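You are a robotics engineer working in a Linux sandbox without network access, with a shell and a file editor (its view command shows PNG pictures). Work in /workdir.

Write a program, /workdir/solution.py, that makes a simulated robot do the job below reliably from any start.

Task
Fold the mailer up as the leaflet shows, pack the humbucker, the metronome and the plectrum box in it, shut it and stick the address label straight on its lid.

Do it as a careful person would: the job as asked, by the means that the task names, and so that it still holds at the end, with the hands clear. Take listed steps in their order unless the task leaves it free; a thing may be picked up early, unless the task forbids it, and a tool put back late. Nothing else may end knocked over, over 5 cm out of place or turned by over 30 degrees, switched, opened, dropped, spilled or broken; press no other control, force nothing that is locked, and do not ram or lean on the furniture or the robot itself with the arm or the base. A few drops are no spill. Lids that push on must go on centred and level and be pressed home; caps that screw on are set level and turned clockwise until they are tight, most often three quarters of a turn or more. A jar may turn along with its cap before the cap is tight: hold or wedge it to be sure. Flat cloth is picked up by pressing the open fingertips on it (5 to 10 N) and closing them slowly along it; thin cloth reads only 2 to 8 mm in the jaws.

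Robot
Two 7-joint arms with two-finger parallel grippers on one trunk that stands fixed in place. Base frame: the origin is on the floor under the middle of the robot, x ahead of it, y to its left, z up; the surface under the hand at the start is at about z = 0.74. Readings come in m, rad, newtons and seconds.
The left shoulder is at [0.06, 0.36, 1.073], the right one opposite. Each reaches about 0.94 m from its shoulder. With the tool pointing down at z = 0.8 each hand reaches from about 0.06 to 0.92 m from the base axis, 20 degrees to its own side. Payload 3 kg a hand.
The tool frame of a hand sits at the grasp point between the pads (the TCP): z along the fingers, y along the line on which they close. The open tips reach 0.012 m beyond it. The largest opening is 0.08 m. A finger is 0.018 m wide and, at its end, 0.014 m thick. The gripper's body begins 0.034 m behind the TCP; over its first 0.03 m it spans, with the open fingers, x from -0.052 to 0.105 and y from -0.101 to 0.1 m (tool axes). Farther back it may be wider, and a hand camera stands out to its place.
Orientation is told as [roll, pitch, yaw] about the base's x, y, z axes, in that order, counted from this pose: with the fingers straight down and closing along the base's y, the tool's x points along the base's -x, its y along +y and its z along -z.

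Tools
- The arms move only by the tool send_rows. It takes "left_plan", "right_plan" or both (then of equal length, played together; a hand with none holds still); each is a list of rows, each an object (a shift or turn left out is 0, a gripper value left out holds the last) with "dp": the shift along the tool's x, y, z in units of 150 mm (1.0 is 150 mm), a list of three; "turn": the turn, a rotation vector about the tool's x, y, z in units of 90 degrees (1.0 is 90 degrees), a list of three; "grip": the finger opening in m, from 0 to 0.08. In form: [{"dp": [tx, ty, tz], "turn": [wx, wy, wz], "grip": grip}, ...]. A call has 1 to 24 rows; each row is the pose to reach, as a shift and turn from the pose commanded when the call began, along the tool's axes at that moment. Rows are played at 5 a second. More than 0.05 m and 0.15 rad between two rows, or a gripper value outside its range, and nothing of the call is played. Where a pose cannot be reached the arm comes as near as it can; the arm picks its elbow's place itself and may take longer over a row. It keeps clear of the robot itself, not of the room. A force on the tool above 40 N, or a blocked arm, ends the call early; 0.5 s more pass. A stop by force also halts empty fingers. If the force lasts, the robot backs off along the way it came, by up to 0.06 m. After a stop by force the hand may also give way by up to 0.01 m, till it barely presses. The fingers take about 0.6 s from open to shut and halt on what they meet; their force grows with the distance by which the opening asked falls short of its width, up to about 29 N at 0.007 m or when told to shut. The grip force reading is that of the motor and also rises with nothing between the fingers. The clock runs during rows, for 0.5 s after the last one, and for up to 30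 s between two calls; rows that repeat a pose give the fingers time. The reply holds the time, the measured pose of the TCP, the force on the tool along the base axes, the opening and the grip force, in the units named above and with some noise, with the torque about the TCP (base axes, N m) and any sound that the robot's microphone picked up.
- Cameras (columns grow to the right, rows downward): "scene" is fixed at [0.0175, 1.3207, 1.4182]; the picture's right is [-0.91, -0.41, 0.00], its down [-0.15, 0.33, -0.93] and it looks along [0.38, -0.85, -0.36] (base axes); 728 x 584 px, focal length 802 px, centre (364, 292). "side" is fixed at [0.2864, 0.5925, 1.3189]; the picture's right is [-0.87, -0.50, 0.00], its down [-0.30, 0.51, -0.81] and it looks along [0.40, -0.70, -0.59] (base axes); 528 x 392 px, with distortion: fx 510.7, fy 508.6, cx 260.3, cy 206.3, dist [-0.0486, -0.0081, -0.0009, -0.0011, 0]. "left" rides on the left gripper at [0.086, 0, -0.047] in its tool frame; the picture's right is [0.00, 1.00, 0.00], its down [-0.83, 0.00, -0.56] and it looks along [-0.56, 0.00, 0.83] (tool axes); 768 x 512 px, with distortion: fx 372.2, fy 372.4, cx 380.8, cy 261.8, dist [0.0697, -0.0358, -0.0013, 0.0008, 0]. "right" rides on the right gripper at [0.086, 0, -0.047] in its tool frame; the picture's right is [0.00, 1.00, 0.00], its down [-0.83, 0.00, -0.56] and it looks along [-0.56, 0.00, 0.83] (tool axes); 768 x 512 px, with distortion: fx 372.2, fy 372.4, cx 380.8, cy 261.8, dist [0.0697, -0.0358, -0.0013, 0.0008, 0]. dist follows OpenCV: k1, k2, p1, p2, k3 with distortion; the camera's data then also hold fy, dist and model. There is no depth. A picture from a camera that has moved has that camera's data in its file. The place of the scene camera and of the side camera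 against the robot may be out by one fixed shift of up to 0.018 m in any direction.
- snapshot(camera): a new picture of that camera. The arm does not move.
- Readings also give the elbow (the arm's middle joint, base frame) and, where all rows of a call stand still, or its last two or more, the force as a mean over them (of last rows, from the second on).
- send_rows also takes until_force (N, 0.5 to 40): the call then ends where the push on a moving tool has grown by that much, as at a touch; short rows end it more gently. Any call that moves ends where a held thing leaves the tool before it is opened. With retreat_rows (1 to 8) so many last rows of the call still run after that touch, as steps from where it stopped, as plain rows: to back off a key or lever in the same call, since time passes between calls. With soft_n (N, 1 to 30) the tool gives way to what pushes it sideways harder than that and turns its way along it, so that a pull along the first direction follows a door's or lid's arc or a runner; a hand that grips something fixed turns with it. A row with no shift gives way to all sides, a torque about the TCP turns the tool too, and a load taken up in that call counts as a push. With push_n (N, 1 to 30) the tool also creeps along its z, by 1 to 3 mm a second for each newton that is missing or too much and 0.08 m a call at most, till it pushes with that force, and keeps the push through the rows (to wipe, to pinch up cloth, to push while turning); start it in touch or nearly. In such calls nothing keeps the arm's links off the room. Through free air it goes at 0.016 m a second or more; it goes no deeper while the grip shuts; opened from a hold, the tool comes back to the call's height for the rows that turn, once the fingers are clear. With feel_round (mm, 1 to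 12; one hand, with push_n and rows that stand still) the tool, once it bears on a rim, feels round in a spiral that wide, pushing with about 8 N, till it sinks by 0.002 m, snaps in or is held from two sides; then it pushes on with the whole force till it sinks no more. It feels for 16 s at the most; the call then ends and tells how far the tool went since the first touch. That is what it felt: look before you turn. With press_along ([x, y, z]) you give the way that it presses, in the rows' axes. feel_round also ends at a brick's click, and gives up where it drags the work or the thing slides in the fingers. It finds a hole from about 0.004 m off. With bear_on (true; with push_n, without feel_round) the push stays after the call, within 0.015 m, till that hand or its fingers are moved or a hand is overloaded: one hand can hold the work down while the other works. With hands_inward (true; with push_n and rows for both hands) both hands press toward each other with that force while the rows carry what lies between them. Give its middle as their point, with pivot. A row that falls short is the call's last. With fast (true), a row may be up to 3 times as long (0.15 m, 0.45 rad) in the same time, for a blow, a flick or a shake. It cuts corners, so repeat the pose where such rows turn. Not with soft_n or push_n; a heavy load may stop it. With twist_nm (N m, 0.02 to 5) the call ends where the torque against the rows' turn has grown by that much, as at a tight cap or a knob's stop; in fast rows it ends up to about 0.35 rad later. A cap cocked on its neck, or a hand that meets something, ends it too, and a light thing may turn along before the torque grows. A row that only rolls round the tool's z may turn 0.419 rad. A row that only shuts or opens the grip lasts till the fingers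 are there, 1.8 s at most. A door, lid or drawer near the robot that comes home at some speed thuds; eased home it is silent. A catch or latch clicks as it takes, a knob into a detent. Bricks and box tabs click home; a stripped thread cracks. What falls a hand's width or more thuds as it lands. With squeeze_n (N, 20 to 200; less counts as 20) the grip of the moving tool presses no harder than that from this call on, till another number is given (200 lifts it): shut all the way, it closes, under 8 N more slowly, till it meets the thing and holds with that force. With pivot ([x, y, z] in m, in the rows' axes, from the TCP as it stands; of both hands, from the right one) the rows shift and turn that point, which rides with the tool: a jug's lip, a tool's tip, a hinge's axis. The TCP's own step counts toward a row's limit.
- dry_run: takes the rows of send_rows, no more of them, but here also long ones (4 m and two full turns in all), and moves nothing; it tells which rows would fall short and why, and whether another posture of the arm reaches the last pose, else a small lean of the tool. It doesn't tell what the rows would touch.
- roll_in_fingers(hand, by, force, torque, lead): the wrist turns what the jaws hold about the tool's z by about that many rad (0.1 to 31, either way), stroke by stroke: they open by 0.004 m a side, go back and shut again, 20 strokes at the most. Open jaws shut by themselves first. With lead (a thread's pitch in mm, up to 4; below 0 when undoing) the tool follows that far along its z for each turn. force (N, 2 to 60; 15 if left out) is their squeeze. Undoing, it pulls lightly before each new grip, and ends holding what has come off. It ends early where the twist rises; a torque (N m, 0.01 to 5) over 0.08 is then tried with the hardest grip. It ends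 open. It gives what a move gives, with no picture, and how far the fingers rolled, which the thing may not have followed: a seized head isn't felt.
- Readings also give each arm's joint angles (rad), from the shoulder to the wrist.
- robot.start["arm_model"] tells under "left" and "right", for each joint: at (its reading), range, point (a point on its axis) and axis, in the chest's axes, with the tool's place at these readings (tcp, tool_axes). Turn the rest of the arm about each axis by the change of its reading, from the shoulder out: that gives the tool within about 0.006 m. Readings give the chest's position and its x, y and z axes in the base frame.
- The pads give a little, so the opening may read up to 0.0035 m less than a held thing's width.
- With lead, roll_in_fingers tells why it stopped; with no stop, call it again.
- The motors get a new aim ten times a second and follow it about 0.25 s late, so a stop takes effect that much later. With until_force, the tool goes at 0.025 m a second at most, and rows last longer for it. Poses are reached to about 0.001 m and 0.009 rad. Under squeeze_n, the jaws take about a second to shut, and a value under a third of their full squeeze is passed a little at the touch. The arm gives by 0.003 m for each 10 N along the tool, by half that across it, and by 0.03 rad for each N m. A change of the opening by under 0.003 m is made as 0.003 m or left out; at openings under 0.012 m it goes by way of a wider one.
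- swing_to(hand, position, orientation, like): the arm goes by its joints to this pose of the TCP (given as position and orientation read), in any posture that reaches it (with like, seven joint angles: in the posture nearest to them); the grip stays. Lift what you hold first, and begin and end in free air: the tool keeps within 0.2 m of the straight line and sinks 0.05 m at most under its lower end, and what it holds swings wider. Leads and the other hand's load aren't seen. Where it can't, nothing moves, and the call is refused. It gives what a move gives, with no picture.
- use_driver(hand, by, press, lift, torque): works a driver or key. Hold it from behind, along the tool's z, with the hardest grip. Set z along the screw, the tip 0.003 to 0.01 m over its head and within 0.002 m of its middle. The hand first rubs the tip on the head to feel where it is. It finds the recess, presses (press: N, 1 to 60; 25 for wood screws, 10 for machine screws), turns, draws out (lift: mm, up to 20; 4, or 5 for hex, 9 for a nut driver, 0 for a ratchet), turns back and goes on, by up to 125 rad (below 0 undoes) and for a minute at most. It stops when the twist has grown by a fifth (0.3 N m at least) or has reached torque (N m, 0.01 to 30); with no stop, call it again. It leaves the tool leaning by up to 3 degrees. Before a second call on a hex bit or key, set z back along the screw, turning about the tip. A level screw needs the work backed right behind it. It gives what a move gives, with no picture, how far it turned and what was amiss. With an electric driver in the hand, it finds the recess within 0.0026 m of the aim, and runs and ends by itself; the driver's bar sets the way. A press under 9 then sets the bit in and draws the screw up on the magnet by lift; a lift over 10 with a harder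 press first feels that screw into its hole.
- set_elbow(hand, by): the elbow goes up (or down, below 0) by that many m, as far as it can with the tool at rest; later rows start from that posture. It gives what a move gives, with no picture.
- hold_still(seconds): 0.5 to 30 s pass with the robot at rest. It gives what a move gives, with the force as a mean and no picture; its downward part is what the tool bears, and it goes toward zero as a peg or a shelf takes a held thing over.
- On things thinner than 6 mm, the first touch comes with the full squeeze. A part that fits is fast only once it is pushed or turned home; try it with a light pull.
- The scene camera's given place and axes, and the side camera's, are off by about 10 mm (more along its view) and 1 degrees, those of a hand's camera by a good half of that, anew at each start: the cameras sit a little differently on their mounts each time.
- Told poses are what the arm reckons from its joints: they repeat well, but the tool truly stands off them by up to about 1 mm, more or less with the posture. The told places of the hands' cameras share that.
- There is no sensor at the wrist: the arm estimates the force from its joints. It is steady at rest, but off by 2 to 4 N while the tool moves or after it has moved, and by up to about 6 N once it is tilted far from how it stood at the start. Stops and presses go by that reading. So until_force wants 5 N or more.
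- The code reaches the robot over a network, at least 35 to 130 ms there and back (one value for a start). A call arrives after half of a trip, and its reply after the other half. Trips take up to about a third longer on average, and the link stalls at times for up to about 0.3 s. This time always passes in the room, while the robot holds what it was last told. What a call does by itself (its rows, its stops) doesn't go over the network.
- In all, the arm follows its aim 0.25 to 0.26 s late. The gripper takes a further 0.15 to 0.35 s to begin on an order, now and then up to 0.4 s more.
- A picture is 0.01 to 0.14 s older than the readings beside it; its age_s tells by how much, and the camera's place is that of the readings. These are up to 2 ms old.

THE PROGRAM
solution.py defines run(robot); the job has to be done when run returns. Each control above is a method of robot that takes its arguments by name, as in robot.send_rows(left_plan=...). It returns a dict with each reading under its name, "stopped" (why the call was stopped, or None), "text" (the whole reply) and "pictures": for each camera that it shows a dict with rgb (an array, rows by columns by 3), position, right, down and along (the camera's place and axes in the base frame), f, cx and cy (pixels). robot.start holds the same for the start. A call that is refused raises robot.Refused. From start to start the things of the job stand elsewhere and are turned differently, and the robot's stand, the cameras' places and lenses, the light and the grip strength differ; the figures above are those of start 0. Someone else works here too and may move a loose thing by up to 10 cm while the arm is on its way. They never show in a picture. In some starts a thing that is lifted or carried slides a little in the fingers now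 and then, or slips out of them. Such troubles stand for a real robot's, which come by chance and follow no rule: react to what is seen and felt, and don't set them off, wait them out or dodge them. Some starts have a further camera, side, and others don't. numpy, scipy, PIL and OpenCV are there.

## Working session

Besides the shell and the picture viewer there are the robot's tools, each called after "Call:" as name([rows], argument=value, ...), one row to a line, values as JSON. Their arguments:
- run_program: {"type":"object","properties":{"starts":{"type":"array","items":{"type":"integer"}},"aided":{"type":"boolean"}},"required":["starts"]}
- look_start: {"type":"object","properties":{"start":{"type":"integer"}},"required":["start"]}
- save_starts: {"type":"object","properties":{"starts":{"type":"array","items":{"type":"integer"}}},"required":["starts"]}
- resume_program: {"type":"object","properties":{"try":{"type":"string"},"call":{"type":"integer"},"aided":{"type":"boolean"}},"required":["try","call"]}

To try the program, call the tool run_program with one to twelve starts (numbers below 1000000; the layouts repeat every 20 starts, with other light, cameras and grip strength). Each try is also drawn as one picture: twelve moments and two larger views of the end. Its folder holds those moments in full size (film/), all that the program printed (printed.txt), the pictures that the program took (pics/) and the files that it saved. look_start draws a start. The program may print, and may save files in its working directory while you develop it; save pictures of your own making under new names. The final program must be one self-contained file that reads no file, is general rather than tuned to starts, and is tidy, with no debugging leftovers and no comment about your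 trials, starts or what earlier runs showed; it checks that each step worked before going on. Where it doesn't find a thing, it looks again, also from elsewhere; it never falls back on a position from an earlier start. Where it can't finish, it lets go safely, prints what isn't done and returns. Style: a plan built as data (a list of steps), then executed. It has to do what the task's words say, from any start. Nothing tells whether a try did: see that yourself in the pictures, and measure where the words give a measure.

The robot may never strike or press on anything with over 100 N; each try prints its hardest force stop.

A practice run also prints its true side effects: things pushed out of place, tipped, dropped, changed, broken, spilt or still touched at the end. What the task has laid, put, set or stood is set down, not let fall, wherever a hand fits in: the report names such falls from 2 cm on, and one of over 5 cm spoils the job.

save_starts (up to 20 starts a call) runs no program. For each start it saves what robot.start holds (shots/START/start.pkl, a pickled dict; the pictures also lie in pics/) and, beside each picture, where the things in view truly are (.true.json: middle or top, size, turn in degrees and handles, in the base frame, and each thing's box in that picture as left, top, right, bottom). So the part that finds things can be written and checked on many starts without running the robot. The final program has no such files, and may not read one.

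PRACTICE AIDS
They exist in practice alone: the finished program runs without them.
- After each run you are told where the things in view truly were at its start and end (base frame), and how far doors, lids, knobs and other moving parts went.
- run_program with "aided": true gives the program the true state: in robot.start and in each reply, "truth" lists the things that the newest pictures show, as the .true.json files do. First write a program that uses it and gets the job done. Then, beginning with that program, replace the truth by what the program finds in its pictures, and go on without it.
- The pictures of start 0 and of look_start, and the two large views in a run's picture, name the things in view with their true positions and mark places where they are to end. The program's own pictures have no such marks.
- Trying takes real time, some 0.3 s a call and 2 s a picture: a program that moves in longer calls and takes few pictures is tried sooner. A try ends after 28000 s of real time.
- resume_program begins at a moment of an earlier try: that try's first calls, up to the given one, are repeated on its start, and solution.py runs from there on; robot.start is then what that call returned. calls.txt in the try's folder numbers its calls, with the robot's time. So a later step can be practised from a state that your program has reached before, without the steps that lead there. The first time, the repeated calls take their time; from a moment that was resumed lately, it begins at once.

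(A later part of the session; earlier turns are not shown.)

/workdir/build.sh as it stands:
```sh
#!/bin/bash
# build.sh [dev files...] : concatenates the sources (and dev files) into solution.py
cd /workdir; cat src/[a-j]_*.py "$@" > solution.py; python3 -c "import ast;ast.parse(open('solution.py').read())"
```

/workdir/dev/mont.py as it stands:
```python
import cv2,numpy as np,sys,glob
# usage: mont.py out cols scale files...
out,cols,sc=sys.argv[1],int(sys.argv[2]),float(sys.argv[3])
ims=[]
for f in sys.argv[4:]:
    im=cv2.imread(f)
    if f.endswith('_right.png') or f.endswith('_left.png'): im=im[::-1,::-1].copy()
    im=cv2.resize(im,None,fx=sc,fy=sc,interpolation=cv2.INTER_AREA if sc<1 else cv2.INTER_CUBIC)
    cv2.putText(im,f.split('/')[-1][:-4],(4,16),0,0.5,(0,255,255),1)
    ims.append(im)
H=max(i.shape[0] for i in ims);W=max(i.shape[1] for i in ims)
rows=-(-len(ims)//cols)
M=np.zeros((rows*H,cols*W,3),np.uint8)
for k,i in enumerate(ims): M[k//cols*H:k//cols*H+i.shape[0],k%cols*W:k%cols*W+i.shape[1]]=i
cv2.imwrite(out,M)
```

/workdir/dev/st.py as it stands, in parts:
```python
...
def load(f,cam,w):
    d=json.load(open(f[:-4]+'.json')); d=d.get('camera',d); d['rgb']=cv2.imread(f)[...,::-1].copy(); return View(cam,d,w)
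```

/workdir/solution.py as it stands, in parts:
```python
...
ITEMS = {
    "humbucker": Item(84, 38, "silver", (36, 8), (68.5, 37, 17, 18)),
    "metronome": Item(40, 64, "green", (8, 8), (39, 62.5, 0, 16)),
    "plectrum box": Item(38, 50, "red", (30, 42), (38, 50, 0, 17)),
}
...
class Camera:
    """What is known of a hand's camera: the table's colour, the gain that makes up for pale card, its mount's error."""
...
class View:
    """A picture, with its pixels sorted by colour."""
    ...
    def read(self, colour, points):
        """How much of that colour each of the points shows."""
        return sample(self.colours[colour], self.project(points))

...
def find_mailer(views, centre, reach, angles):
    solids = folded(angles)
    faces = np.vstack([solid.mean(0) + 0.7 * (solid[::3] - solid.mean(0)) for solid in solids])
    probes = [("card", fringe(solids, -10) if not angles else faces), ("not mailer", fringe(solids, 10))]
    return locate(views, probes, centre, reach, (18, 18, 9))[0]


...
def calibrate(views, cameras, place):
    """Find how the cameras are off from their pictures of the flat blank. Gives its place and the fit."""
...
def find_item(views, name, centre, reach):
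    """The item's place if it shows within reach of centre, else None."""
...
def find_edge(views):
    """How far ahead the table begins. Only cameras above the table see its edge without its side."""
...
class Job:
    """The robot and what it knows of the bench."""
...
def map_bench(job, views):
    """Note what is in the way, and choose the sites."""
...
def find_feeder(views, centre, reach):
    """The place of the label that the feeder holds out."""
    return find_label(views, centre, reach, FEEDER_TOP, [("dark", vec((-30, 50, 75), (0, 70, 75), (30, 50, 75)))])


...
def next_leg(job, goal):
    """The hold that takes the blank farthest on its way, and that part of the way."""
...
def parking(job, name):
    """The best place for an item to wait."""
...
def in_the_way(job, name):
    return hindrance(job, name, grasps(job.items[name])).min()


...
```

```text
truly, at the start (base frame, m): mailer middle [0.604, -0.069, 0.741], turned -31.0 degrees; humbucker middle [0.671, 0.275, 0.75], turned 178.0 degrees; mailer inside top [0.606, -0.065, 0.743], turned -31.0 degrees; metronome middle [0.529, 0.202, 0.749], turned 23.0 degrees; plectrum box middle [0.819, 0.192, 0.749], turned 36.0 degrees; address label middle [0.628, -0.329, 0.816], turned -107.0 degrees; mailer front wall middle [0.564, -0.135, 0.741], turned to 0.0 degrees (shut 90.0, open 0.0); mailer left lid wing middle [0.592, 0.119, 0.741], turned to 0.0 degrees (shut 90.0, open 0.0); mailer right front ear middle [0.666, -0.194, 0.741], turned to -0.0 degrees (shut 90.0, open 0.0); mailer left back ear middle [0.542, 0.057, 0.741], turned to 0.0 degrees (shut 90.0, open 0.0); mailer left front ear middle [0.464, -0.075, 0.741], turned to -0.0 degrees (shut 90.0, open 0.0); label feeder middle [0.679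, -0.344, 0.777], turned -107.0 degrees; mailer left inner wall middle [0.446, 0.025, 0.741], turned to -0.0 degrees (shut 90.0, open 0.0); mailer right outer wall middle [0.712, -0.132, 0.741], turned to -0.0 degrees (shut 90.0, open 0.0); mailer left wall top middle [0.471, 0.01, 0.741], turned to -0.0 degrees (shut 90.0, open 0.0); mailer right wall top middle [0.737, -0.148, 0.741], turned to -0.0 degrees (shut 90.0, open 0.0)
truly, at the end (base frame, m): mailer middle [0.604, -0.069, 0.741], turned -31.0 degrees; humbucker middle [0.671, 0.275, 0.75], turned 178.0 degrees; mailer inside top [0.606, -0.065, 0.743], turned -31.0 degrees; metronome middle [0.529, 0.202, 0.749], turned 23.0 degrees; plectrum box middle [0.819, 0.192, 0.749], turned 36.0 degrees; address label middle [0.628, -0.329, 0.816], turned -107.0 degrees; mailer front wall middle [0.564, -0.135, 0.741], turned to 0.0 degrees (shut 90.0, open 0.0); mailer left lid wing middle [0.592, 0.119, 0.741], turned to 0.0 degrees (shut 90.0, open 0.0); mailer right front ear middle [0.666, -0.194, 0.741], turned to -0.0 degrees (shut 90.0, open 0.0); mailer left back ear middle [0.542, 0.057, 0.741], turned to 0.0 degrees (shut 90.0, open 0.0); label feeder middle [0.679, -0.344, 0.777], turned -107.0 degrees; mailer left front ear middle [0.464, -0.075, 0.741], turned to -0.0 degrees (shut 90.0, open 0.0); mailer right outer wall middle [0.712, -0.132, 0.741], turned to -0.0 degrees (shut 90.0, open 0.0); mailer tuck flap middle [0.72, 0.127, 0.741], turned to -0.0 degrees (shut 90.0, open 0.0); mailer lid middle [0.683, 0.064, 0.741], turned to -0.0 degrees (shut 90.0, open 0.0); mailer right wall top middle [0.737, -0.148, 0.741], turned to -0.0 degrees (shut 90.0, open 0.0)
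truly, parts that move: mailer front wall turns from 90 (shut) to 0 (open) degrees: 0 at the start, 0 to 0 on the way, 0 at the end; mailer left lid wing turns from 90 (shut) to 0 (open) degrees: 0 at the start, 0 to 0 on the way, 0 at the end; mailer right front ear turns from 90 (shut) to 0 (open) degrees: -0 at the start, -0 to -0 on the way, -0 at the end; mailer left back ear turns from 90 (shut) to 0 (open) degrees: 0 at the start, 0 to 0 on the way, 0 at the end; mailer left front ear turns from 90 (shut) to 0 (open) degrees: -0 at the start, -0 to -0 on the way, -0 at the end; mailer left inner wall turns from 90 (shut) to 0 (open) degrees: -0 at the start, -0 to -0 on the way, -0 at the end; mailer right outer wall turns from 90 (shut) to 0 (open) degrees: -0 at the start, -0 to -0 on the way, -0 at the end; mailer left wall top turns from 90 (shut) to 0 (open) degrees: -0 at the start, -0 to -0 on the way, -0 at the end

start 284: the program ran to its end; ended at 1267 s after 687 calls; force stops 0; side effects: none; picture: runs/095_start284/film.png
truly, at the start (base frame, m): mailer middle [0.597, -0.07, 0.741], turned 40.0 degrees; humbucker middle [0.501, 0.316, 0.75], turned -64.0 degrees; mailer inside top [0.595, -0.067, 0.743], turned 40.0 degrees; metronome middle [0.687, 0.213, 0.749], turned -113.0 degrees; plectrum box middle [0.584, 0.261, 0.749], turned 143.0 degrees; address label middle [0.523, -0.366, 0.816], turned -119.0 degrees; power plug middle [0.637, 0.401, 0.745], turned 90.0 degrees; power plug middle [0.637, 0.443, 0.745], turned 90.0 degrees; power lead middle [0.525, 0.422, 0.742]; patch plug middle [0.644, 0.487, 0.746], turned 90.0 degrees; mailer left front ear middle [0.555, -0.204, 0.741], turned to -0.0 degrees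 (shut 90.0, open 0.0); mailer front wall middle [0.647, -0.13, 0.741], turned to 0.0 degrees (shut 90.0, open 0.0); patch lead middle [0.523, 0.508, 0.743]; patch plug middle [0.644, 0.529, 0.746], turned 90.0 degrees; mailer left outer wall middle [0.501, -0.15, 0.741], turned to -0.0 degrees (shut 90.0, open 0.0); label feeder middle [0.569, -0.392, 0.777], turned -119.0 degrees
truly, at the end (base frame, m): mailer middle [0.519, 0.062, 0.741], turned -89.0 degrees; mailer inside top [0.523, 0.062, 0.743], turned -89.0 degrees; metronome middle [0.543, 0.034, 0.752], turned -89.0 degrees; plectrum box middle [0.503, 0.033, 0.752], turned 91.0 degrees; address label middle [0.517, 0.044, 0.794], turned -89.0 degrees; mailer left wall top middle [0.518, 0.157, 0.794], turned to 93.8 degrees (shut 90.0, open 0.0); mailer right wall top middle [0.521, -0.034, 0.795], turned to 89.9 degrees (shut 90.0, open 0.0); mailer left outer wall middle [0.518, 0.16, 0.768], turned to 89.5 degrees (shut 90.0, open 0.0); mailer right outer wall middle [0.521, -0.037, 0.768], turned to 89.5 degrees (shut 90.0, open 0.0); mailer left lid wing middle [0.519, 0.147, 0.773], turned to 94.7 degrees (shut 90.0, open 0.0); mailer right lid wing middle [0.521, -0.024, 0.773], turned to 94.9 degrees (shut 90.0, open 0.0); mailer right inner wall middle [0.521, -0.03, 0.769], turned to 89.3 degrees (shut 90.0, open 0.0); mailer left inner wall middle [0.518, 0.153, 0.768], turned to 85.4 degrees (shut 90.0, open 0.0); mailer left front ear middle [0.489, 0.156, 0.767], turned to 89.4 degrees (shut 90.0, open 0.0); mailer right front ear middle [0.491, -0.034, 0.767], turned to 89.4 degrees (shut 90.0, open 0.0); mailer right back ear middle [0.549, -0.033, 0.766], turned to 89.4 degrees (shut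 90.0, open 0.0)
truly, parts that move: mailer left front ear turns from 90 (shut) to 0 (open) degrees: -0 at the start, -1 to 150.6 on the way, 89.4 at the end; mailer front wall turns from 90 (shut) to 0 (open) degrees: 0 at the start, -3.4 to 134.8 on the way, 89.3 at the end; mailer left outer wall turns from 90 (shut) to 0 (open) degrees: -0 at the start, -0.1 to 90.5 on the way, 89.5 at the end; mailer left wall top turns from 90 (shut) to 0 (open) degrees: -0 at the start, -0.4 to 95.2 on the way, 93.8 at the end; mailer left inner wall turns from 90 (shut) to 0 (open) degrees: 0 at the start, -0.3 to 110.8 on the way, 85.4 at the end; mailer left back ear turns from 90 (shut) to 0 (open) degrees: 0 at the start, -5.1 to 138.8 on the way, 89.4 at the end; mailer right front ear turns from 90 (shut) to 0 (open) degrees: -0 at the start, -0.1 to 150.6 on the way, 89.4 at the end; mailer back wall turns from 90 (shut) to 0 (open) degrees: -0 at the start, -0.9 to 91.3 on the way, 91.2 at the end
The mailer is packed, shut and labelled.

start 287: the program ran to its end; ended at 1206 s after 672 calls; force stops 0; side effects: none; picture: runs/095_start287/film.png
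truly, at the start (base frame, m): mailer middle [0.446, -0.116, 0.741], turned -113.0 degrees; humbucker middle [0.549, 0.197, 0.75], turned 87.0 degrees; mailer inside top [0.449, -0.118, 0.743], turned -113.0 degrees; metronome middle [0.435, 0.356, 0.749], turned 5.0 degrees; plectrum box middle [0.611, 0.312, 0.749], turned -25.0 degrees; address label middle [0.581, -0.386, 0.816], turned -61.0 degrees; label feeder middle [0.628, -0.36, 0.777], turned -61.0 degrees; mailer right lid wing middle [0.547, -0.274, 0.741], turned to 0.0 degrees (shut 90.0, open 0.0); mailer tuck flap middle [0.655, -0.205, 0.741], turned to -0.0 degrees (shut 90.0, open 0.0); mailer lid middle [0.588, -0.176, 0.741], turned to -0.0 degrees (shut 90.0, open 0.0); mailer right back ear middle [0.471, -0.254, 0.741], turned to 0.0 degrees (shut 90.0, open 0.0); mailer back wall middle [0.518, -0.147, 0.741], turned to -0.0 degrees (shut 90.0, open 0.0); power plug middle [0.537, 0.401, 0.745], turned 90.0 degrees; mailer left lid wing middle [0.63, -0.079, 0.741], turned to 0.0 degrees (shut 90.0, open 0.0); mailer right outer wall middle [0.397, -0.232, 0.741], turned to -0.0 degrees (shut 90.0, open 0.0); power plug middle [0.537, 0.443, 0.745], turned 90.0 degrees
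truly, at the end (base frame, m): mailer middle [0.513, 0.062, 0.741], turned -86.0 degrees; humbucker middle [0.513, 0.11, 0.753], turned -177.0 degrees; mailer inside top [0.517, 0.062, 0.743], turned -86.0 degrees; metronome middle [0.538, 0.036, 0.752], turned 93.0 degrees; plectrum box middle [0.499, 0.032, 0.752], turned -87.0 degrees; address label middle [0.512, 0.044, 0.794], turned -87.0 degrees; mailer right wall top middle [0.519, -0.033, 0.794], turned to 91.0 degrees (shut 90.0, open 0.0); mailer left wall top middle [0.507, 0.157, 0.794], turned to 94.7 degrees (shut 90.0, open 0.0); mailer right outer wall middle [0.519, -0.037, 0.768], turned to 89.5 degrees (shut 90.0, open 0.0); mailer left outer wall middle [0.507, 0.16, 0.768], turned to 89.5 degrees (shut 90.0, open 0.0); mailer right lid wing middle [0.519, -0.023, 0.773], turned to 94.9 degrees (shut 90.0, open 0.0); mailer left lid wing middle [0.508, 0.147, 0.773], turned to 93.6 degrees (shut 90.0, open 0.0); mailer right inner wall middle [0.518, -0.03, 0.769], turned to 88.2 degrees (shut 90.0, open 0.0); mailer left inner wall middle [0.507, 0.153, 0.768], turned to 84.5 degrees (shut 90.0, open 0.0); mailer right front ear middle [0.489, -0.035, 0.767], turned to 89.4 degrees (shut 90.0, open 0.0); mailer left back ear middle [0.535, 0.158, 0.766], turned to 89.4 degrees (shut 90.0, open 0.0)
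truly, parts that move: mailer right lid wing turns from 90 (shut) to 0 (open) degrees: 0 at the start, 0 to 161.2 on the way, 94.9 at the end; mailer tuck flap turns from 90 (shut) to 0 (open) degrees: -0 at the start, -0.8 to 113.5 on the way, 88 at the end; mailer lid turns from 90 (shut) to 0 (open) degrees: -0 at the start, -0.6 to 91.5 on the way, 91.5 at the end; mailer right back ear turns from 90 (shut) to 0 (open) degrees: 0 at the start, -1 to 145.7 on the way, 89.4 at the end; mailer back wall turns from 90 (shut) to 0 (open) degrees: -0 at the start, -1.3 to 91.4 on the way, 91.1 at the end; mailer left lid wing turns from 90 (shut) to 0 (open) degrees: 0 at the start, -0.3 to 158 on the way, 93.6 at the end; mailer right outer wall turns from 90 (shut) to 0 (open) degrees: -0 at the start, -0 to 90.5 on the way, 89.5 at the end; mailer right wall top turns from 90 (shut) to 0 (open) degrees: -0 at the start, -0 to 99.2 on the way, 91 at the end
The mailer is packed, shut and labelled.
```

```bash
cd /workdir; R=runs/095_start280; ls -la --time-style=full-iso $R $R/pics | cut -c24-; cat $R/printed.txt; tail -8 $R/calls.txt; ls -la --time-style=full-iso runs/095_start284 runs/095_start266| cut -c24-; sed -n 36,50p runs/093_start260/calls.txt; ls runs | tail -16; P=runs/095_start284/pics; ls $P | grep left.png | tail -22 | tr '\n' ' '
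```

```text
ent    4096 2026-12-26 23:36:10.200378217 +0000 .
ent    4096 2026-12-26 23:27:51.084354356 +0000 ..
ent     798 1970-01-01 00:00:00.000000000 +0000 calls.txt
ent    4096 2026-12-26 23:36:10.184378216 +0000 film
ent 1094674 1970-01-01 00:00:00.000000000 +0000 film.png
ent    4096 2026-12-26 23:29:07.942619851 +0000 pics
ent       0 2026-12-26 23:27:48.464908340 +0000 printed.txt
ent   90674 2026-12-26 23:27:48.118536044 +0000 solution.py



t   4096 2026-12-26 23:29:07.942619851 +0000 .
t   4096 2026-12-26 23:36:10.200378217 +0000 ..
t    276 1970-01-01 00:00:00.000000000 +0000 000_left.json
t 441078 1970-01-01 00:00:00.000000000 +0000 000_left.png
t    277 1970-01-01 00:00:00.000000000 +0000 000_right.json
t 601350 1970-01-01 00:00:00.000000000 +0000 000_right.png
t    199 1970-01-01 00:00:00.000000000 +0000 000_scene.json
t 600331 1970-01-01 00:00:00.000000000 +0000 000_scene.png
t    278 1970-01-01 00:00:00.000000000 +0000 000_side.json
t 366779 1970-01-01 00:00:00.000000000 +0000 000_side.png
t    270 1970-01-01 00:00:00.000000000 +0000 004_left.json
t 432099 1970-01-01 00:00:00.000000000 +0000 004_left.png
t    273 1970-01-01 00:00:00.000000000 +0000 005_right.json
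t 601357 1970-01-01 00:00:00.000000000 +0000 005_right.png
t    278 1970-01-01 00:00:00.000000000 +0000 015_left.json
t 446323 1970-01-01 00:00:00.000000000 +0000 015_left.png
t    279 1970-01-01 00:00:00.000000000 +0000 016_right.json
t 598388 1970-01-01 00:00:00.000000000 +0000 016_right.png
t    278 1970-01-01 00:00:00.000000000 +0000 026_left.json
t 413709 1970-01-01 00:00:00.000000000 +0000 026_left.png
t    276 1970-01-01 00:00:00.000000000 +0000 027_right.json
t 604507 1970-01-01 00:00:00.000000000 +0000 027_right.png
t    278 1970-01-01 00:00:00.000000000 +0000 037_left.json
t 424600 1970-01-01 00:00:00.000000000 +0000 037_left.png
t    273 1970-01-01 00:00:00.000000000 +0000 038_right.json
t 608249 1970-01-01 00:00:00.000000000 +0000 038_right.png
t    279 1970-01-01 00:00:00.000000000 +0000 048_left.json
t 407290 1970-01-01 00:00:00.000000000 +0000 048_left.png
t    282 1970-01-01 00:00:00.000000000 +0000 049_right.json
t 591901 1970-01-01 00:00:00.000000000 +0000 049_right.png
34 39.3 s hold_still
35 40.1 s send_rows
36 42.7 s swing_to
37 43.8 s hold_still
38 44.6 s send_rows
39 45.8 s hold_still
40 45.9 s snapshot
41 46.0 s snapshot


ent    4096 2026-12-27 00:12:27.772482318 +0000 .
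ent    4096 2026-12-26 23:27:51.084354356 +0000 ..
ent   15004 1970-01-01 00:00:00.000000000 +0000 calls.txt
ent    4096 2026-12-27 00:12:27.716482315 +0000 film
ent 1424711 1970-01-01 00:00:00.000000000 +0000 film.png
ent    4096 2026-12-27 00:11:40.072480038 +0000 pics
ent      41 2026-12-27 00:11:43.776480215 +0000 printed.txt
ent   90674 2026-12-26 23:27:50.212141844 +0000 solution.py



ent    4096 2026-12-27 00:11:13.960478789 +0000 .
ent    4096 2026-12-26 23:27:51.084354356 +0000 ..
ent   15079 1970-01-01 00:00:00.000000000 +0000 calls.txt
ent    4096 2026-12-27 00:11:13.904478787 +0000 film
ent 1352986 1970-01-01 00:00:00.000000000 +0000 film.png
ent    4096 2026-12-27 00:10:25.016476450 +0000 pics
ent      41 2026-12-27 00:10:28.980476639 +0000 printed.txt
ent   90674 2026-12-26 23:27:05.316351824 +0000 solution.py
36 41.7 s swing_to
37 42.8 s hold_still
38 43.5 s send_rows
39 44.6 s hold_still
40 44.7 s snapshot
41 44.8 s snapshot
42 52.3 s swing_to
43 53.4 s hold_still
44 54.1 s send_rows
45 55.2 s hold_still
46 55.2 s snapshot
47 56.9 s send_rows
48 59.6 s send_rows
49 61.3 s send_rows
50 62.3 s send_rows
093_start270
093_start273
093_start276
093_start278
095_start266
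095_start280
095_start281
095_start283
095_start284
095_start287
095_start291
095_start292
095_start294
095_start295
095_start297
095_start299
208_left.png 233_left.png 255_left.png 335_left.png 394_left.png 403_left.png 423_left.png 430_left.png 436_left.png 456_left.png 462_left.png 474_left.png 484_left.png 502_left.png 509_left.png 539_left.png 570_left.png 597_left.png 623_left.png 663_left.png 679_left.png 704_left.png 
```

View /workdir/runs/095_start284/film.png

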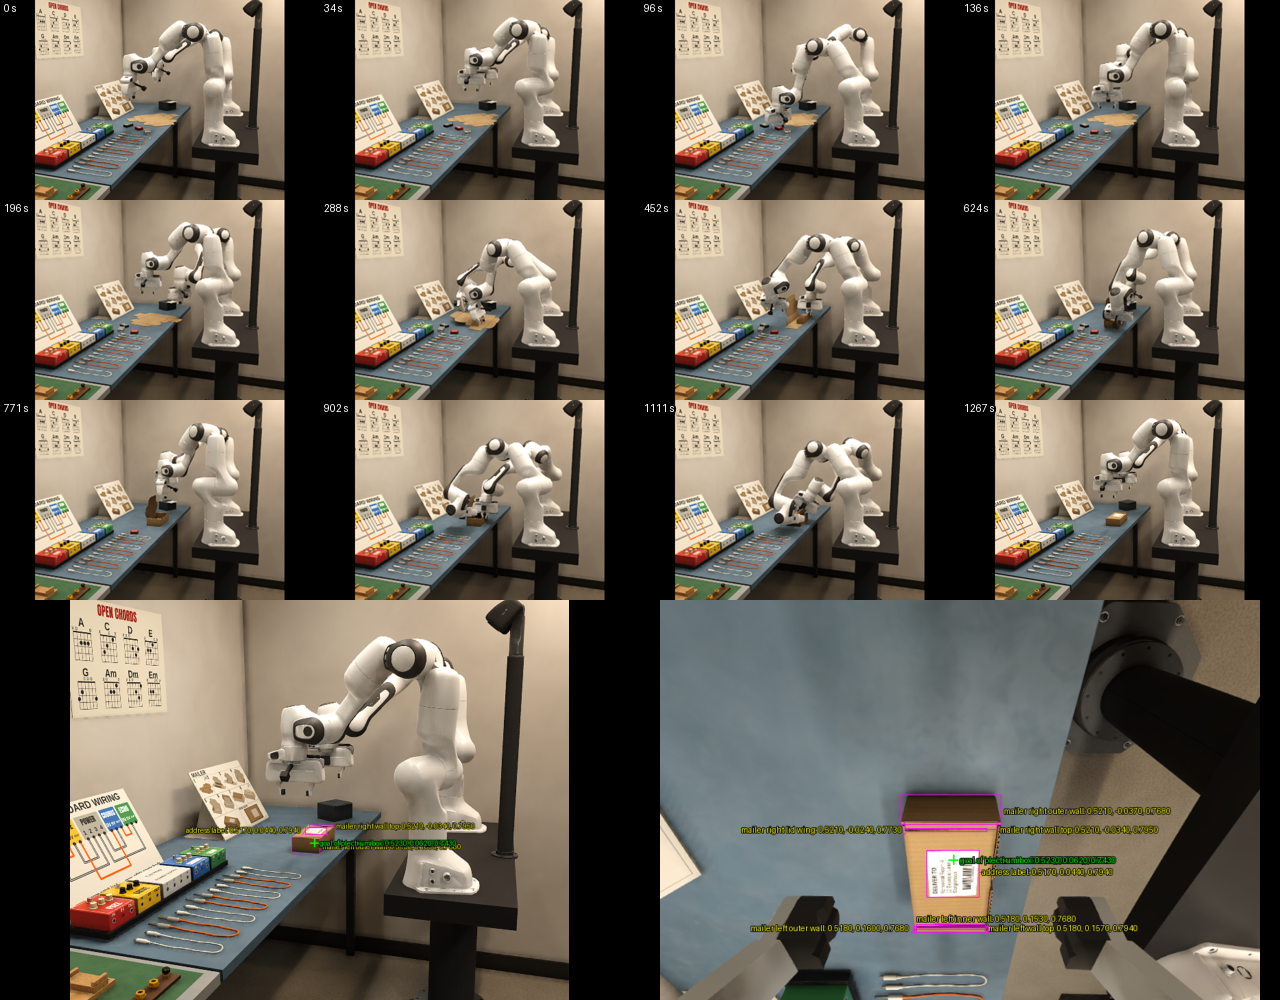

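```bash
cd /workdir; cat src/b_arms.py
```

```text
# ---------------------------------------------------------------- arms

# Arm postures: joint angles of an arm that points straight ahead with its hand unturned.
POSTURES = {
    "upright": (0.3, 0.4, -0.3, 2.3, 0.0, 0.8, 0.0),
    "lean back": (-0.6, 0.4, 0.6, 2.6, -1.9, 0.55, 1.9),
    "lean in": (0.0, 0.4, 0.0, 2.5, -1.6, 0.6, 1.6),
    "lean out": (0.9, 0.5, -0.7, 2.4, 1.7, 0.4, -1.7),
}
SHOULDER = vec(60, -360, 1073)


def split(R, hand):
    """An orientation as a lean vector and a heading within the wrist's range, in rad."""
    up = -R[:, 2]
    axis = vec(-up[1], up[0], 0)
    size = np.linalg.norm(axis)
    lean = axis * math.atan2(size, up[2]) / max(size, 1e-9)
    level = cv2.Rodrigues(-lean)[0] @ R @ DOWN
    side = 1 if hand == "right" else -1
    heading = (side * math.atan2(level[1, 0], level[0, 0]) + 2.2) % (2 * math.pi) - 2.2
    return np.append(lean, side * heading)


def join(parts):
    return cv2.Rodrigues(parts[:3])[0] @ spin(math.degrees(parts[3])) @ DOWN


def skeleton(model, angles):
    """The tool's pose and the places of the joints, in the chest's frame (m), at these joint angles."""
    R, shift, joints = np.eye(3), np.zeros(3), []
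    for at, point, axis, angle in zip(model["at"], model["point"], model["axis"], angles):
        joints.append(R @ point + shift)
        Q = turn(R @ axis, math.degrees(angle - at))
        R, shift = Q @ R, Q @ (shift - joints[-1]) + joints[-1]
    return Pose(R @ model["tcp"] + shift, R @ np.transpose(model["tool_axes"])), np.array(joints)


class Arms:
    """Moves the hands through poses given in the base frame."""

    def __init__(self, robot):
        self.robot, self.reading, self.clicked = robot, robot.start, False
        self.aim = {hand: self.pose(hand) for hand in HANDS}
        self.bears = dict.fromkeys(HANDS, False)    # whether the robot keeps up a push of that hand by itself

    def call(self, control, **arguments):
        try:
            reply = getattr(self.robot, control)(**arguments)
        except self.robot.Refused as refusal:
            raise Trouble(f"{control} was refused: {refusal}") from None
        if "left_position" in reply:
            self.reading = reply
        self.clicked |= "click" in reply["text"]
        return reply

    def pose(self, hand):
        R = Rotation.from_euler("xyz", self.reading[hand + "_orientation"]).as_matrix()
        return Pose(vec(*self.reading[hand + "_position"]) * 1000, R @ DOWN)

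    def force(self, hand):
        return vec(*self.reading[hand + "_ft_force"])

    def opening(self, hand):
        return self.reading[hand + "_gripper_width"] * 1000

    def sync(self, *hands):
        self.aim.update({hand: self.pose(hand) for hand in hands})

    def wait(self, seconds):
        self.call("hold_still", seconds=seconds)

    def rows(self, paths, step):
        """Cut the paths into rows of equal number that the arms can play."""
        rows = {hand: [] for hand in paths}
        last = {hand: self.aim[hand] for hand in paths}
        for i in range(max(map(len, paths.values()))):
            goal = {hand: path[min(i, len(path) - 1)] for hand, path in paths.items()}
            start = {hand: split(last[hand].R, hand) for hand in paths}
            change = {hand: split(goal[hand].R, hand) - start[hand] for hand in paths}
            count = math.ceil(max(
                max(np.linalg.norm(goal[hand].p - last[hand].p) / step,
                    np.linalg.norm(change[hand]) / 0.12,
                    np.linalg.norm(rotvec(last[hand].R.T @ goal[hand].R)) / 0.12)
                for hand in paths) - 1e-6)
            for t in np.linspace(0, 1, max(count, 1) + 1)[1:]:
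                for hand in paths:
                    p = last[hand].p + (goal[hand].p - last[hand].p) * t
                    rows[hand].append(Pose(p, join(start[hand] + change[hand] * t), goal[hand].grip))
            last = goal
        return rows

    def plan(self, hand, poses):
        p, R, _ = self.aim[hand]
        plan = []
        for pose in poses:
            row = {"dp": (R.T @ (pose.p - p) / 150).tolist(),
                   "turn": (rotvec(R.T @ pose.R) / (math.pi / 2)).tolist()}
            if pose.grip is not None:
                row["grip"] = float(np.clip(pose.grip, 0, 80)) / 1000
            plan.append(row)
        return plan

    def both(self, paths, step=30, **options):
        """Play a path for each hand named. Tells whether a touch that was asked for ended it."""
        rows = self.rows(paths, step)
        self.bears.update(dict.fromkeys(paths, "bear_on" in options))
        while any(rows.values()):
            plans = {hand + "_plan": self.plan(hand, poses[:24]) for hand, poses in rows.items()}
            reply = self.call("send_rows", **plans, **options)
            stopped = reply["stopped"] or ""
            if "left the tool" in stopped:
                done = int(re.search(r"row (\d+)", reply["text"]).group(1)) - 1
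                count = len(next(iter(rows.values())))
                rows = {hand: rows.get(hand, [self.aim[hand]] * count)[done:]
                        for hand in HANDS if hand in paths or not self.bears[hand]}
                self.sync(*HANDS)
                rows = self.rows(rows, step)
                continue
            for hand, poses in rows.items():
                self.aim[hand] = poses[:24][-1]._replace(grip=None)
                del poses[:24]
            if stopped or "out of reach" in reply["text"]:
                self.sync(*paths)
                if "as much as was asked" in stopped:
                    return True
                raise Trouble(stopped or "a pose is out of reach")
        return False

    def go(self, hand, *poses, **options):
        return self.both({hand: poses}, **options)

    def grip(self, hand, opening):
        self.go(hand, self.aim[hand]._replace(grip=opening))

    def pinch(self, hand, card):
        self.grip(hand, 0)
        if not 1.2 < self.opening(hand) < 5:
            raise Trouble(card + " is not in the fingers")

    def joints_for(self, hand, pose, posture):
        """Joint angles like the posture's that reach the pose, off their limits and with the elbow kept in."""
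        model, side = self.robot.start["arm_model"][hand], 1 if hand == "right" else -1
        low, high = np.transpose(model["range"])
        azimuth = math.radians(bearing(pose.p[:2] * (1, side) - SHOULDER[:2]))
        like = POSTURES[posture] + vec(azimuth, 0, 0, 0, 0, 0, azimuth - side * split(pose.R, hand)[3])

        def misfit(angles):
            tool, joints = skeleton(model, angles)
            return np.hstack([300 * (tool.p - (pose.p - (0, 0, SHOULDER[2])) / 1000), 100 * rotvec(tool.R @ pose.R.T),
                              2 * np.maximum(0.35 - np.minimum(angles - low, high - angles), 0),
                              30 * np.maximum(-0.39 - side * joints[2:4, 1], 0), 0.3 * (angles - like)])

        return least_squares(misfit, np.clip(like, low + 0.1, high - 0.1), bounds=(low, high), max_nfev=40).x

    def swing(self, hand, pose, posture="upright"):
        """Go to a pose in free air by the joints, to end in the posture named."""
        like = self.joints_for(hand, pose, posture)
        other = HANDS[hand == "left"]
        for _ in range(3):
            stopped = self.call("swing_to", hand=hand, position=(pose.p / 1000).tolist(), like=like.tolist(),
                                orientation=Rotation.from_matrix(pose.R @ DOWN).as_euler("xyz").tolist())["stopped"]
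            if not stopped:
                break
            aim = self.aim[other]
            self.sync(*HANDS)
            if "left the tool" not in stopped:
                raise Trouble(stopped)
            if not self.bears[other]:
                self.go(other, aim)
        self.wait(0.5)
        self.sync(hand)
        self.go(hand, pose)

    def travel(self, hand, pose):
        """Go to a pose high over the bench. Rows let the elbow wander, so wide turns are swung."""
        if np.linalg.norm(rotvec(self.aim[hand].R.T @ pose.R)) < 0.5:
            self.go(hand, pose, step=45)
            off = self.reading[hand + "_joint angles"] - self.joints_for(hand, pose, "upright")
            if self.reading[hand + "_elbow"][1] > -0.4 and np.abs(off).max() < 0.8:
                return
        self.swing(hand, pose)
```

```bash
cd /workdir; free -m; cat /sys/fs/cgroup/memory.max /sys/fs/cgroup/memory.peak /sys/fs/cgroup/memory.events 2>&1; dmesg 2>&1 | tail -5; cat > /tmp/r280.py <<'EOF'
import sys,glob,json,time,resource,faulthandler; faulthandler.dump_traceback_later(45,exit=True); faulthandler.enable()
exec(open('runs/095_start280/solution.py').read())
def pic(f):
    d=json.load(open(f[:-4]+'.json')); d=d.get('camera',d); d['rgb']=cv2.imread(f)[...,::-1].copy(); return d
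run=sys.argv[1]; t=time.time()
def note(s): print(s,'%.1f s'%(time.time()-t),resource.getrusage(0).ru_maxrss//1024,'MB',flush=True)
fs=sorted(glob.glob(f'runs/{run}/pics/*_left.png')+glob.glob(f'runs/{run}/pics/*_right.png'))[2:12]
job=Job.__new__(Job); job.sites={}; job.locked=set(); job.angles={}; note('start')
cams=[Camera(pic(f)) for f in fs[:2]]
views=[View(cams[i%2],pic(f),80) for i,f in enumerate(fs)]; note('views')
place=find_mailer(views[:2]+views[-4:-2],(520,-30,0),(240,250,180),{}); note('mailer')
job.place,share=calibrate(views,cams,place); note('cal')
job.items={name: find_item(views[::2], name, (560, 200), (320, 260)) for name in ITEMS}; note('items')
job.label=find_feeder(views[1::2], (520, -360, -90), (260, 200, 90)); note('feeder'); job.edge=find_edge(views); note('edge')
map_bench(job,views); note('map'); print(job.place,share,job.items,job.label,job.sites); del views
for name in ITEMS: print(name,in_the_way(job,name),parking(job,name))
note('park'); print(next_leg(job,job.sites['front'])[:2]); note('leg')
EOF
python /tmp/r280.py 095_start280; P=runs/095_start284/pics; python dev/mont.py /tmp/m1.png 3 0.5 $P/484_left.png $P/502_left.png $P/509_left.png
```

```text
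               total        used        free      shared  buff/cache   available
Mem:            3984         372        3411          13         438        3612
Swap:              0           0           0
cat: /sys/fs/cgroup/memory.max: No such file or directory
cat: /sys/fs/cgroup/memory.peak: No such file or directory
cat: /sys/fs/cgroup/memory.events: No such file or directory
bash: line 684: dmesg: command not found
start 0.0 s 106 MB
views 0.5 s 402 MB
mailer 1.1 s 403 MB
cal 1.8 s 404 MB
items 3.7 s 409 MB
feeder 4.1 s 409 MB
edge 4.2 s 409 MB
map 4.2 s 409 MB
[604.64773195 -68.79871497 -30.57692138] 0.7888422315536893 {'humbucker': array([671.90028787, 274.23866666,  -2.00523827]), 'metronome': array([528.67326548, 202.25329448, -66.97581789]), 'plectrum box': array([818.73596699, 191.53576933, -54.12151539])} [ 629.10875146 -328.88310885 -106.98000776] {'front': array([525.,  40., -90.]), 'left': array([520.,  10., -90.]), 'right': array([520., 120., -90.]), 'packing': array([520.,  60., -90.])}
humbucker 54.75 [710.  270.  -97.5]
metronome 152.80396 [580.  350.  -97.5]
plectrum box 6.2360706 [740.  220.  -97.5]
park 4.6 s 409 MB
((1, -1), {'left': 0, 'right': -90})
leg 4.7 s 409 MB
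```

View /tmp/m1.png

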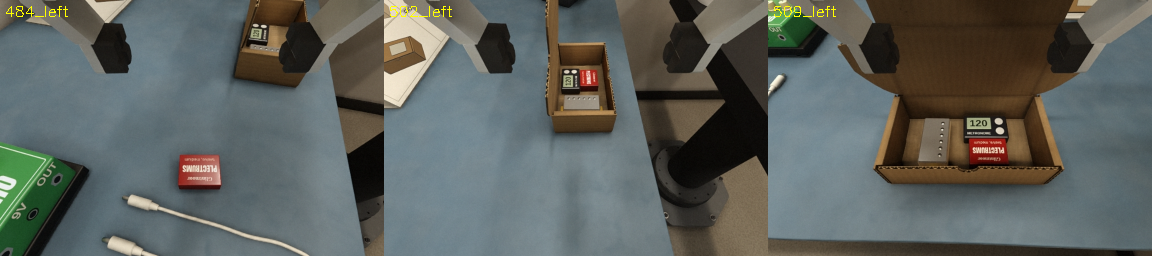

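```bash
cd /workdir; cp solution.py /tmp/s.py; ./build.sh; cmp solution.py /tmp/s.py && cp -r src dev/src_096; python -c "import solution; print(len(solution.PLAN))"; grep -n "open(\|pickle\|truth" solution.py
```

```text
20
```

Call:
run_program(starts=[300,302,305,306,308,309,310,313,315,316,318], aided=false)

```text
start 300: the program ran to its end; ended at 1156 s after 696 calls; force stops 0; side effects: none; picture: runs/096_start300/film.png
truly, at the start (base frame, m): mailer middle [0.604, -0.069, 0.741], turned -31.0 degrees; humbucker middle [0.671, 0.275, 0.75], turned 178.0 degrees; mailer inside top [0.606, -0.065, 0.743], turned -31.0 degrees; metronome middle [0.529, 0.202, 0.749], turned 23.0 degrees; plectrum box middle [0.819, 0.192, 0.749], turned 36.0 degrees; address label middle [0.628, -0.329, 0.816], turned -107.0 degrees; label feeder middle [0.679, -0.344, 0.777], turned -107.0 degrees; mailer left lid wing middle [0.592, 0.119, 0.741], turned to 0.0 degrees (shut 90.0, open 0.0); mailer right front ear middle [0.666, -0.194, 0.741], turned to -0.0 degrees (shut 90.0, open 0.0); mailer front wall middle [0.564, -0.135, 0.741], turned to 0.0 degrees (shut 90.0, open 0.0); mailer left back ear middle [0.542, 0.057, 0.741], turned to 0.0 degrees (shut 90.0, open 0.0); power lead middle [0.575, 0.472, 0.742]; mailer right outer wall middle [0.712, -0.132, 0.741], turned to -0.0 degrees (shut 90.0, open 0.0); mailer left inner wall middle [0.446, 0.025, 0.741], turned to -0.0 degrees (shut 90.0, open 0.0); mailer right wall top middle [0.737, -0.148, 0.741], turned to -0.0 degrees (shut 90.0, open 0.0); mailer left wall top middle [0.471, 0.01, 0.741], turned to -0.0 degrees (shut 90.0, open 0.0)
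truly, at the end (base frame, m): mailer middle [0.525, 0.059, 0.741], turned -89.0 degrees; humbucker middle [0.526, 0.101, 0.753], turned -179.0 degrees; mailer inside top [0.529, 0.059, 0.743], turned -89.0 degrees; metronome middle [0.549, 0.032, 0.752], turned 91.0 degrees; plectrum box middle [0.509, 0.03, 0.752], turned 92.0 degrees; address label middle [0.524, 0.043, 0.794], turned -89.0 degrees; mailer left wall top middle [0.523, 0.155, 0.794], turned to 94.6 degrees (shut 90.0, open 0.0); mailer right wall top middle [0.527, -0.036, 0.794], turned to 90.7 degrees (shut 90.0, open 0.0); mailer left outer wall middle [0.523, 0.158, 0.768], turned to 89.5 degrees (shut 90.0, open 0.0); mailer right outer wall middle [0.527, -0.039, 0.768], turned to 89.5 degrees (shut 90.0, open 0.0); mailer left lid wing middle [0.524, 0.145, 0.773], turned to 94.5 degrees (shut 90.0, open 0.0); mailer right lid wing middle [0.528, -0.026, 0.773], turned to 93.9 degrees (shut 90.0, open 0.0); mailer right inner wall middle [0.527, -0.032, 0.769], turned to 88.5 degrees (shut 90.0, open 0.0); mailer left inner wall middle [0.523, 0.151, 0.768], turned to 84.6 degrees (shut 90.0, open 0.0); mailer right front ear middle [0.498, -0.036, 0.767], turned to 89.4 degrees (shut 90.0, open 0.0); mailer left front ear middle [0.493, 0.154, 0.767], turned to 89.4 degrees (shut 90.0, open 0.0)
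truly, parts that move: mailer left lid wing turns from 90 (shut) to 0 (open) degrees: 0 at the start, -0.4 to 160.5 on the way, 94.5 at the end; mailer right front ear turns from 90 (shut) to 0 (open) degrees: -0 at the start, -0.1 to 150.3 on the way, 89.4 at the end; mailer front wall turns from 90 (shut) to 0 (open) degrees: 0 at the start, -2.6 to 134.6 on the way, 89.3 at the end; mailer left back ear turns from 90 (shut) to 0 (open) degrees: 0 at the start, -4.8 to 139.6 on the way, 89.4 at the end; mailer right outer wall turns from 90 (shut) to 0 (open) degrees: -0 at the start, -0 to 90.5 on the way, 89.5 at the end; mailer left inner wall turns from 90 (shut) to 0 (open) degrees: -0 at the start, -0.3 to 109.4 on the way, 84.6 at the end; mailer right wall top turns from 90 (shut) to 0 (open) degrees: -0 at the start, -0 to 99.4 on the way, 90.7 at the end; mailer left wall top turns from 90 (shut) to 0 (open) degrees: -0 at the start, -0.4 to 95.2 on the way, 94.6 at the end
The mailer is packed, shut and labelled.

start 302: the program ran to its end; ended at 1135 s after 688 calls; force stops 0; side effects: none; picture: runs/096_start302/film.png
truly, at the start (base frame, m): mailer middle [0.535, -0.042, 0.741], turned 113.0 degrees; humbucker middle [0.409, 0.287, 0.75], turned -94.0 degrees; mailer inside top [0.531, -0.044, 0.743], turned 113.0 degrees; metronome middle [0.547, 0.25, 0.749], turned -79.0 degrees; plectrum box middle [0.701, 0.053, 0.749], turned -112.0 degrees; address label middle [0.676, -0.323, 0.816], turned -82.0 degrees; power plug middle [0.587, 0.351, 0.745], turned 90.0 degrees; label feeder middle [0.728, -0.316, 0.777], turned -82.0 degrees; mailer right front ear middle [0.558, 0.096, 0.741], turned to -0.0 degrees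 (shut 90.0, open 0.0); mailer left inner wall middle [0.608, -0.211, 0.741], turned to -0.0 degrees (shut 90.0, open 0.0); power plug middle [0.587, 0.393, 0.745], turned 90.0 degrees; mailer right inner wall middle [0.461, 0.127, 0.741], turned to 0.0 degrees (shut 90.0, open 0.0); mailer right wall top middle [0.473, 0.1, 0.741], turned to 0.0 degrees (shut 90.0, open 0.0); mailer left wall top middle [0.596, -0.184, 0.741], turned to -0.0 degrees (shut 90.0, open 0.0); mailer right outer wall middle [0.485, 0.073, 0.741], turned to -0.0 degrees (shut 90.0, open 0.0); power lead middle [0.475, 0.372, 0.742]
truly, at the end (base frame, m): mailer middle [0.518, 0.059, 0.741], turned -90.0 degrees; humbucker middle [0.52, 0.101, 0.753], turned -1.0 degrees; mailer inside top [0.522, 0.059, 0.743], turned -90.0 degrees; metronome middle [0.542, 0.03, 0.752], turned -90.0 degrees; plectrum box middle [0.502, 0.032, 0.752], turned 89.0 degrees; address label middle [0.519, 0.042, 0.794], turned -90.0 degrees; mailer left wall top middle [0.518, 0.155, 0.794], turned to 94.5 degrees (shut 90.0, open 0.0); mailer right wall top middle [0.518, -0.036, 0.794], turned to 91.8 degrees (shut 90.0, open 0.0); mailer left outer wall middle [0.518, 0.158, 0.768], turned to 89.5 degrees (shut 90.0, open 0.0); mailer right outer wall middle [0.518, -0.039, 0.768], turned to 89.5 degrees (shut 90.0, open 0.0); mailer left lid wing middle [0.519, 0.145, 0.773], turned to 94.5 degrees (shut 90.0, open 0.0); mailer right lid wing middle [0.518, -0.026, 0.773], turned to 94.0 degrees (shut 90.0, open 0.0); mailer left inner wall middle [0.518, 0.151, 0.768], turned to 84.7 degrees (shut 90.0, open 0.0); mailer right inner wall middle [0.518, -0.032, 0.769], turned to 87.5 degrees (shut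 90.0, open 0.0); mailer left front ear middle [0.488, 0.154, 0.767], turned to 89.4 degrees (shut 90.0, open 0.0); mailer right front ear middle [0.488, -0.036, 0.767], turned to 89.4 degrees (shut 90.0, open 0.0)
truly, parts that move: mailer right front ear turns from 90 (shut) to 0 (open) degrees: -0 at the start, -0.1 to 150.9 on the way, 89.4 at the end; mailer left inner wall turns from 90 (shut) to 0 (open) degrees: -0 at the start, -0.3 to 109.9 on the way, 84.7 at the end; mailer right inner wall turns from 90 (shut) to 0 (open) degrees: 0 at the start, 0 to 107.1 on the way, 87.5 at the end; mailer right wall top turns from 90 (shut) to 0 (open) degrees: 0 at the start, 0 to 99.3 on the way, 91.8 at the end; mailer left wall top turns from 90 (shut) to 0 (open) degrees: -0 at the start, -0.4 to 95.3 on the way, 94.5 at the end; mailer right outer wall turns from 90 (shut) to 0 (open) degrees: -0 at the start, -0 to 90.5 on the way, 89.5 at the end; mailer left outer wall turns from 90 (shut) to 0 (open) degrees: -0 at the start, -0.1 to 90.6 on the way, 89.5 at the end; mailer left back ear turns from 90 (shut) to 0 (open) degrees: 0 at the start, -5.2 to 136.9 on the way, 89.4 at the end
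The mailer is packed, shut and labelled.

start 305: the program ran to its end; ended at 1552 s after 976 calls; force stops 2, the hardest at 40 N; side effects: none; picture: runs/096_start305/film.png
truly, at the start (base frame, m): mailer middle [0.435, -0.168, 0.741], turned -80.0 degrees; humbucker middle [0.404, 0.271, 0.75], turned 83.0 degrees; mailer inside top [0.439, -0.167, 0.743], turned -80.0 degrees; metronome middle [0.59, 0.141, 0.749], turned 119.0 degrees; plectrum box middle [0.439, 0.181, 0.749], turned -26.0 degrees; address label middle [0.362, -0.435, 0.816], turned -105.0 degrees; mailer right lid wing middle [0.606, -0.245, 0.741], turned to 0.0 degrees (shut 90.0, open 0.0); mailer right back ear middle [0.531, -0.27, 0.741], turned to 0.0 degrees (shut 90.0, open 0.0); mailer right inner wall middle [0.467, -0.349, 0.741], turned to 0.0 degrees (shut 90.0, open 0.0); mailer right wall top middle [0.462, -0.321, 0.741], turned to -0.0 degrees (shut 90.0, open 0.0); mailer right outer wall middle [0.457, -0.291, 0.741], turned to -0.0 degrees (shut 90.0, open 0.0); mailer lid middle [0.587, -0.141, 0.741], turned to -0.0 degrees (shut 90.0, open 0.0); mailer back wall middle [0.512, -0.154, 0.741], turned to -0.0 degrees (shut 90.0, open 0.0); label feeder middle [0.413, -0.449, 0.777], turned -105.0 degrees; mailer tuck flap middle [0.659, -0.128, 0.741], turned to -0.0 degrees (shut 90.0, open 0.0); leaflet middle [0.808, -0.089, 0.873], turned -86.0 degrees
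truly, at the end (base frame, m): mailer middle [0.509, 0.058, 0.741], turned -88.0 degrees; humbucker middle [0.508, 0.099, 0.753], turned -178.0 degrees; mailer inside top [0.513, 0.058, 0.743], turned -88.0 degrees; metronome middle [0.535, 0.031, 0.752], turned 91.0 degrees; plectrum box middle [0.495, 0.032, 0.752], turned 91.0 degrees; address label middle [0.37, -0.439, 0.807], turned -104.0 degrees; mailer left wall top middle [0.506, 0.153, 0.794], turned to 95.0 degrees (shut 90.0, open 0.0); mailer left lid wing middle [0.507, 0.143, 0.775], turned to 94.3 degrees (shut 90.0, open 0.0); mailer left outer wall middle [0.506, 0.156, 0.768], turned to 89.5 degrees (shut 90.0, open 0.0); mailer left front ear middle [0.477, 0.152, 0.767], turned to 89.4 degrees (shut 90.0, open 0.0); mailer left inner wall middle [0.507, 0.15, 0.768], turned to 85.1 degrees (shut 90.0, open 0.0); mailer left back ear middle [0.535, 0.154, 0.766], turned to 89.4 degrees (shut 90.0, open 0.0); mailer lid middle [0.509, 0.058, 0.794], turned to 89.4 degrees (shut 90.0, open 0.0); power plug middle [0.487, 0.351, 0.745], turned 90.0 degrees; mailer right wall top middle [0.512, -0.037, 0.795], turned to 90.3 degrees (shut 90.0, open 0.0); mailer tuck flap middle [0.46, 0.057, 0.77], turned to 90.2 degrees (shut 90.0, open 0.0)
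truly, parts that move: mailer right lid wing turns from 90 (shut) to 0 (open) degrees: 0 at the start, 0 to 159.2 on the way, 94.2 at the end; mailer right back ear turns from 90 (shut) to 0 (open) degrees: 0 at the start, -1 to 146.9 on the way, 89.4 at the end; mailer right inner wall turns from 90 (shut) to 0 (open) degrees: 0 at the start, 0 to 104.8 on the way, 88.9 at the end; mailer right wall top turns from 90 (shut) to 0 (open) degrees: -0 at the start, -0 to 99.4 on the way, 90.3 at the end; mailer right outer wall turns from 90 (shut) to 0 (open) degrees: -0 at the start, -0 to 90.5 on the way, 89.5 at the end; mailer lid turns from 90 (shut) to 0 (open) degrees: -0 at the start, -0.1 to 89.4 on the way, 89.4 at the end; mailer back wall turns from 90 (shut) to 0 (open) degrees: -0 at the start, -0.3 to 91.3 on the way, 91.3 at the end; mailer tuck flap turns from 90 (shut) to 0 (open) degrees: -0 at the start, -0 to 118.3 on the way, 90.2 at the end
Trouble while trying to fold and lock the left end: a pose is out of reach
Trouble while trying to lay the label on the lid: stopped in row 14 (right hand): the force on the tool passed its limit at 40 N (the readings are from after the stop); the commanded pose is now the measured one
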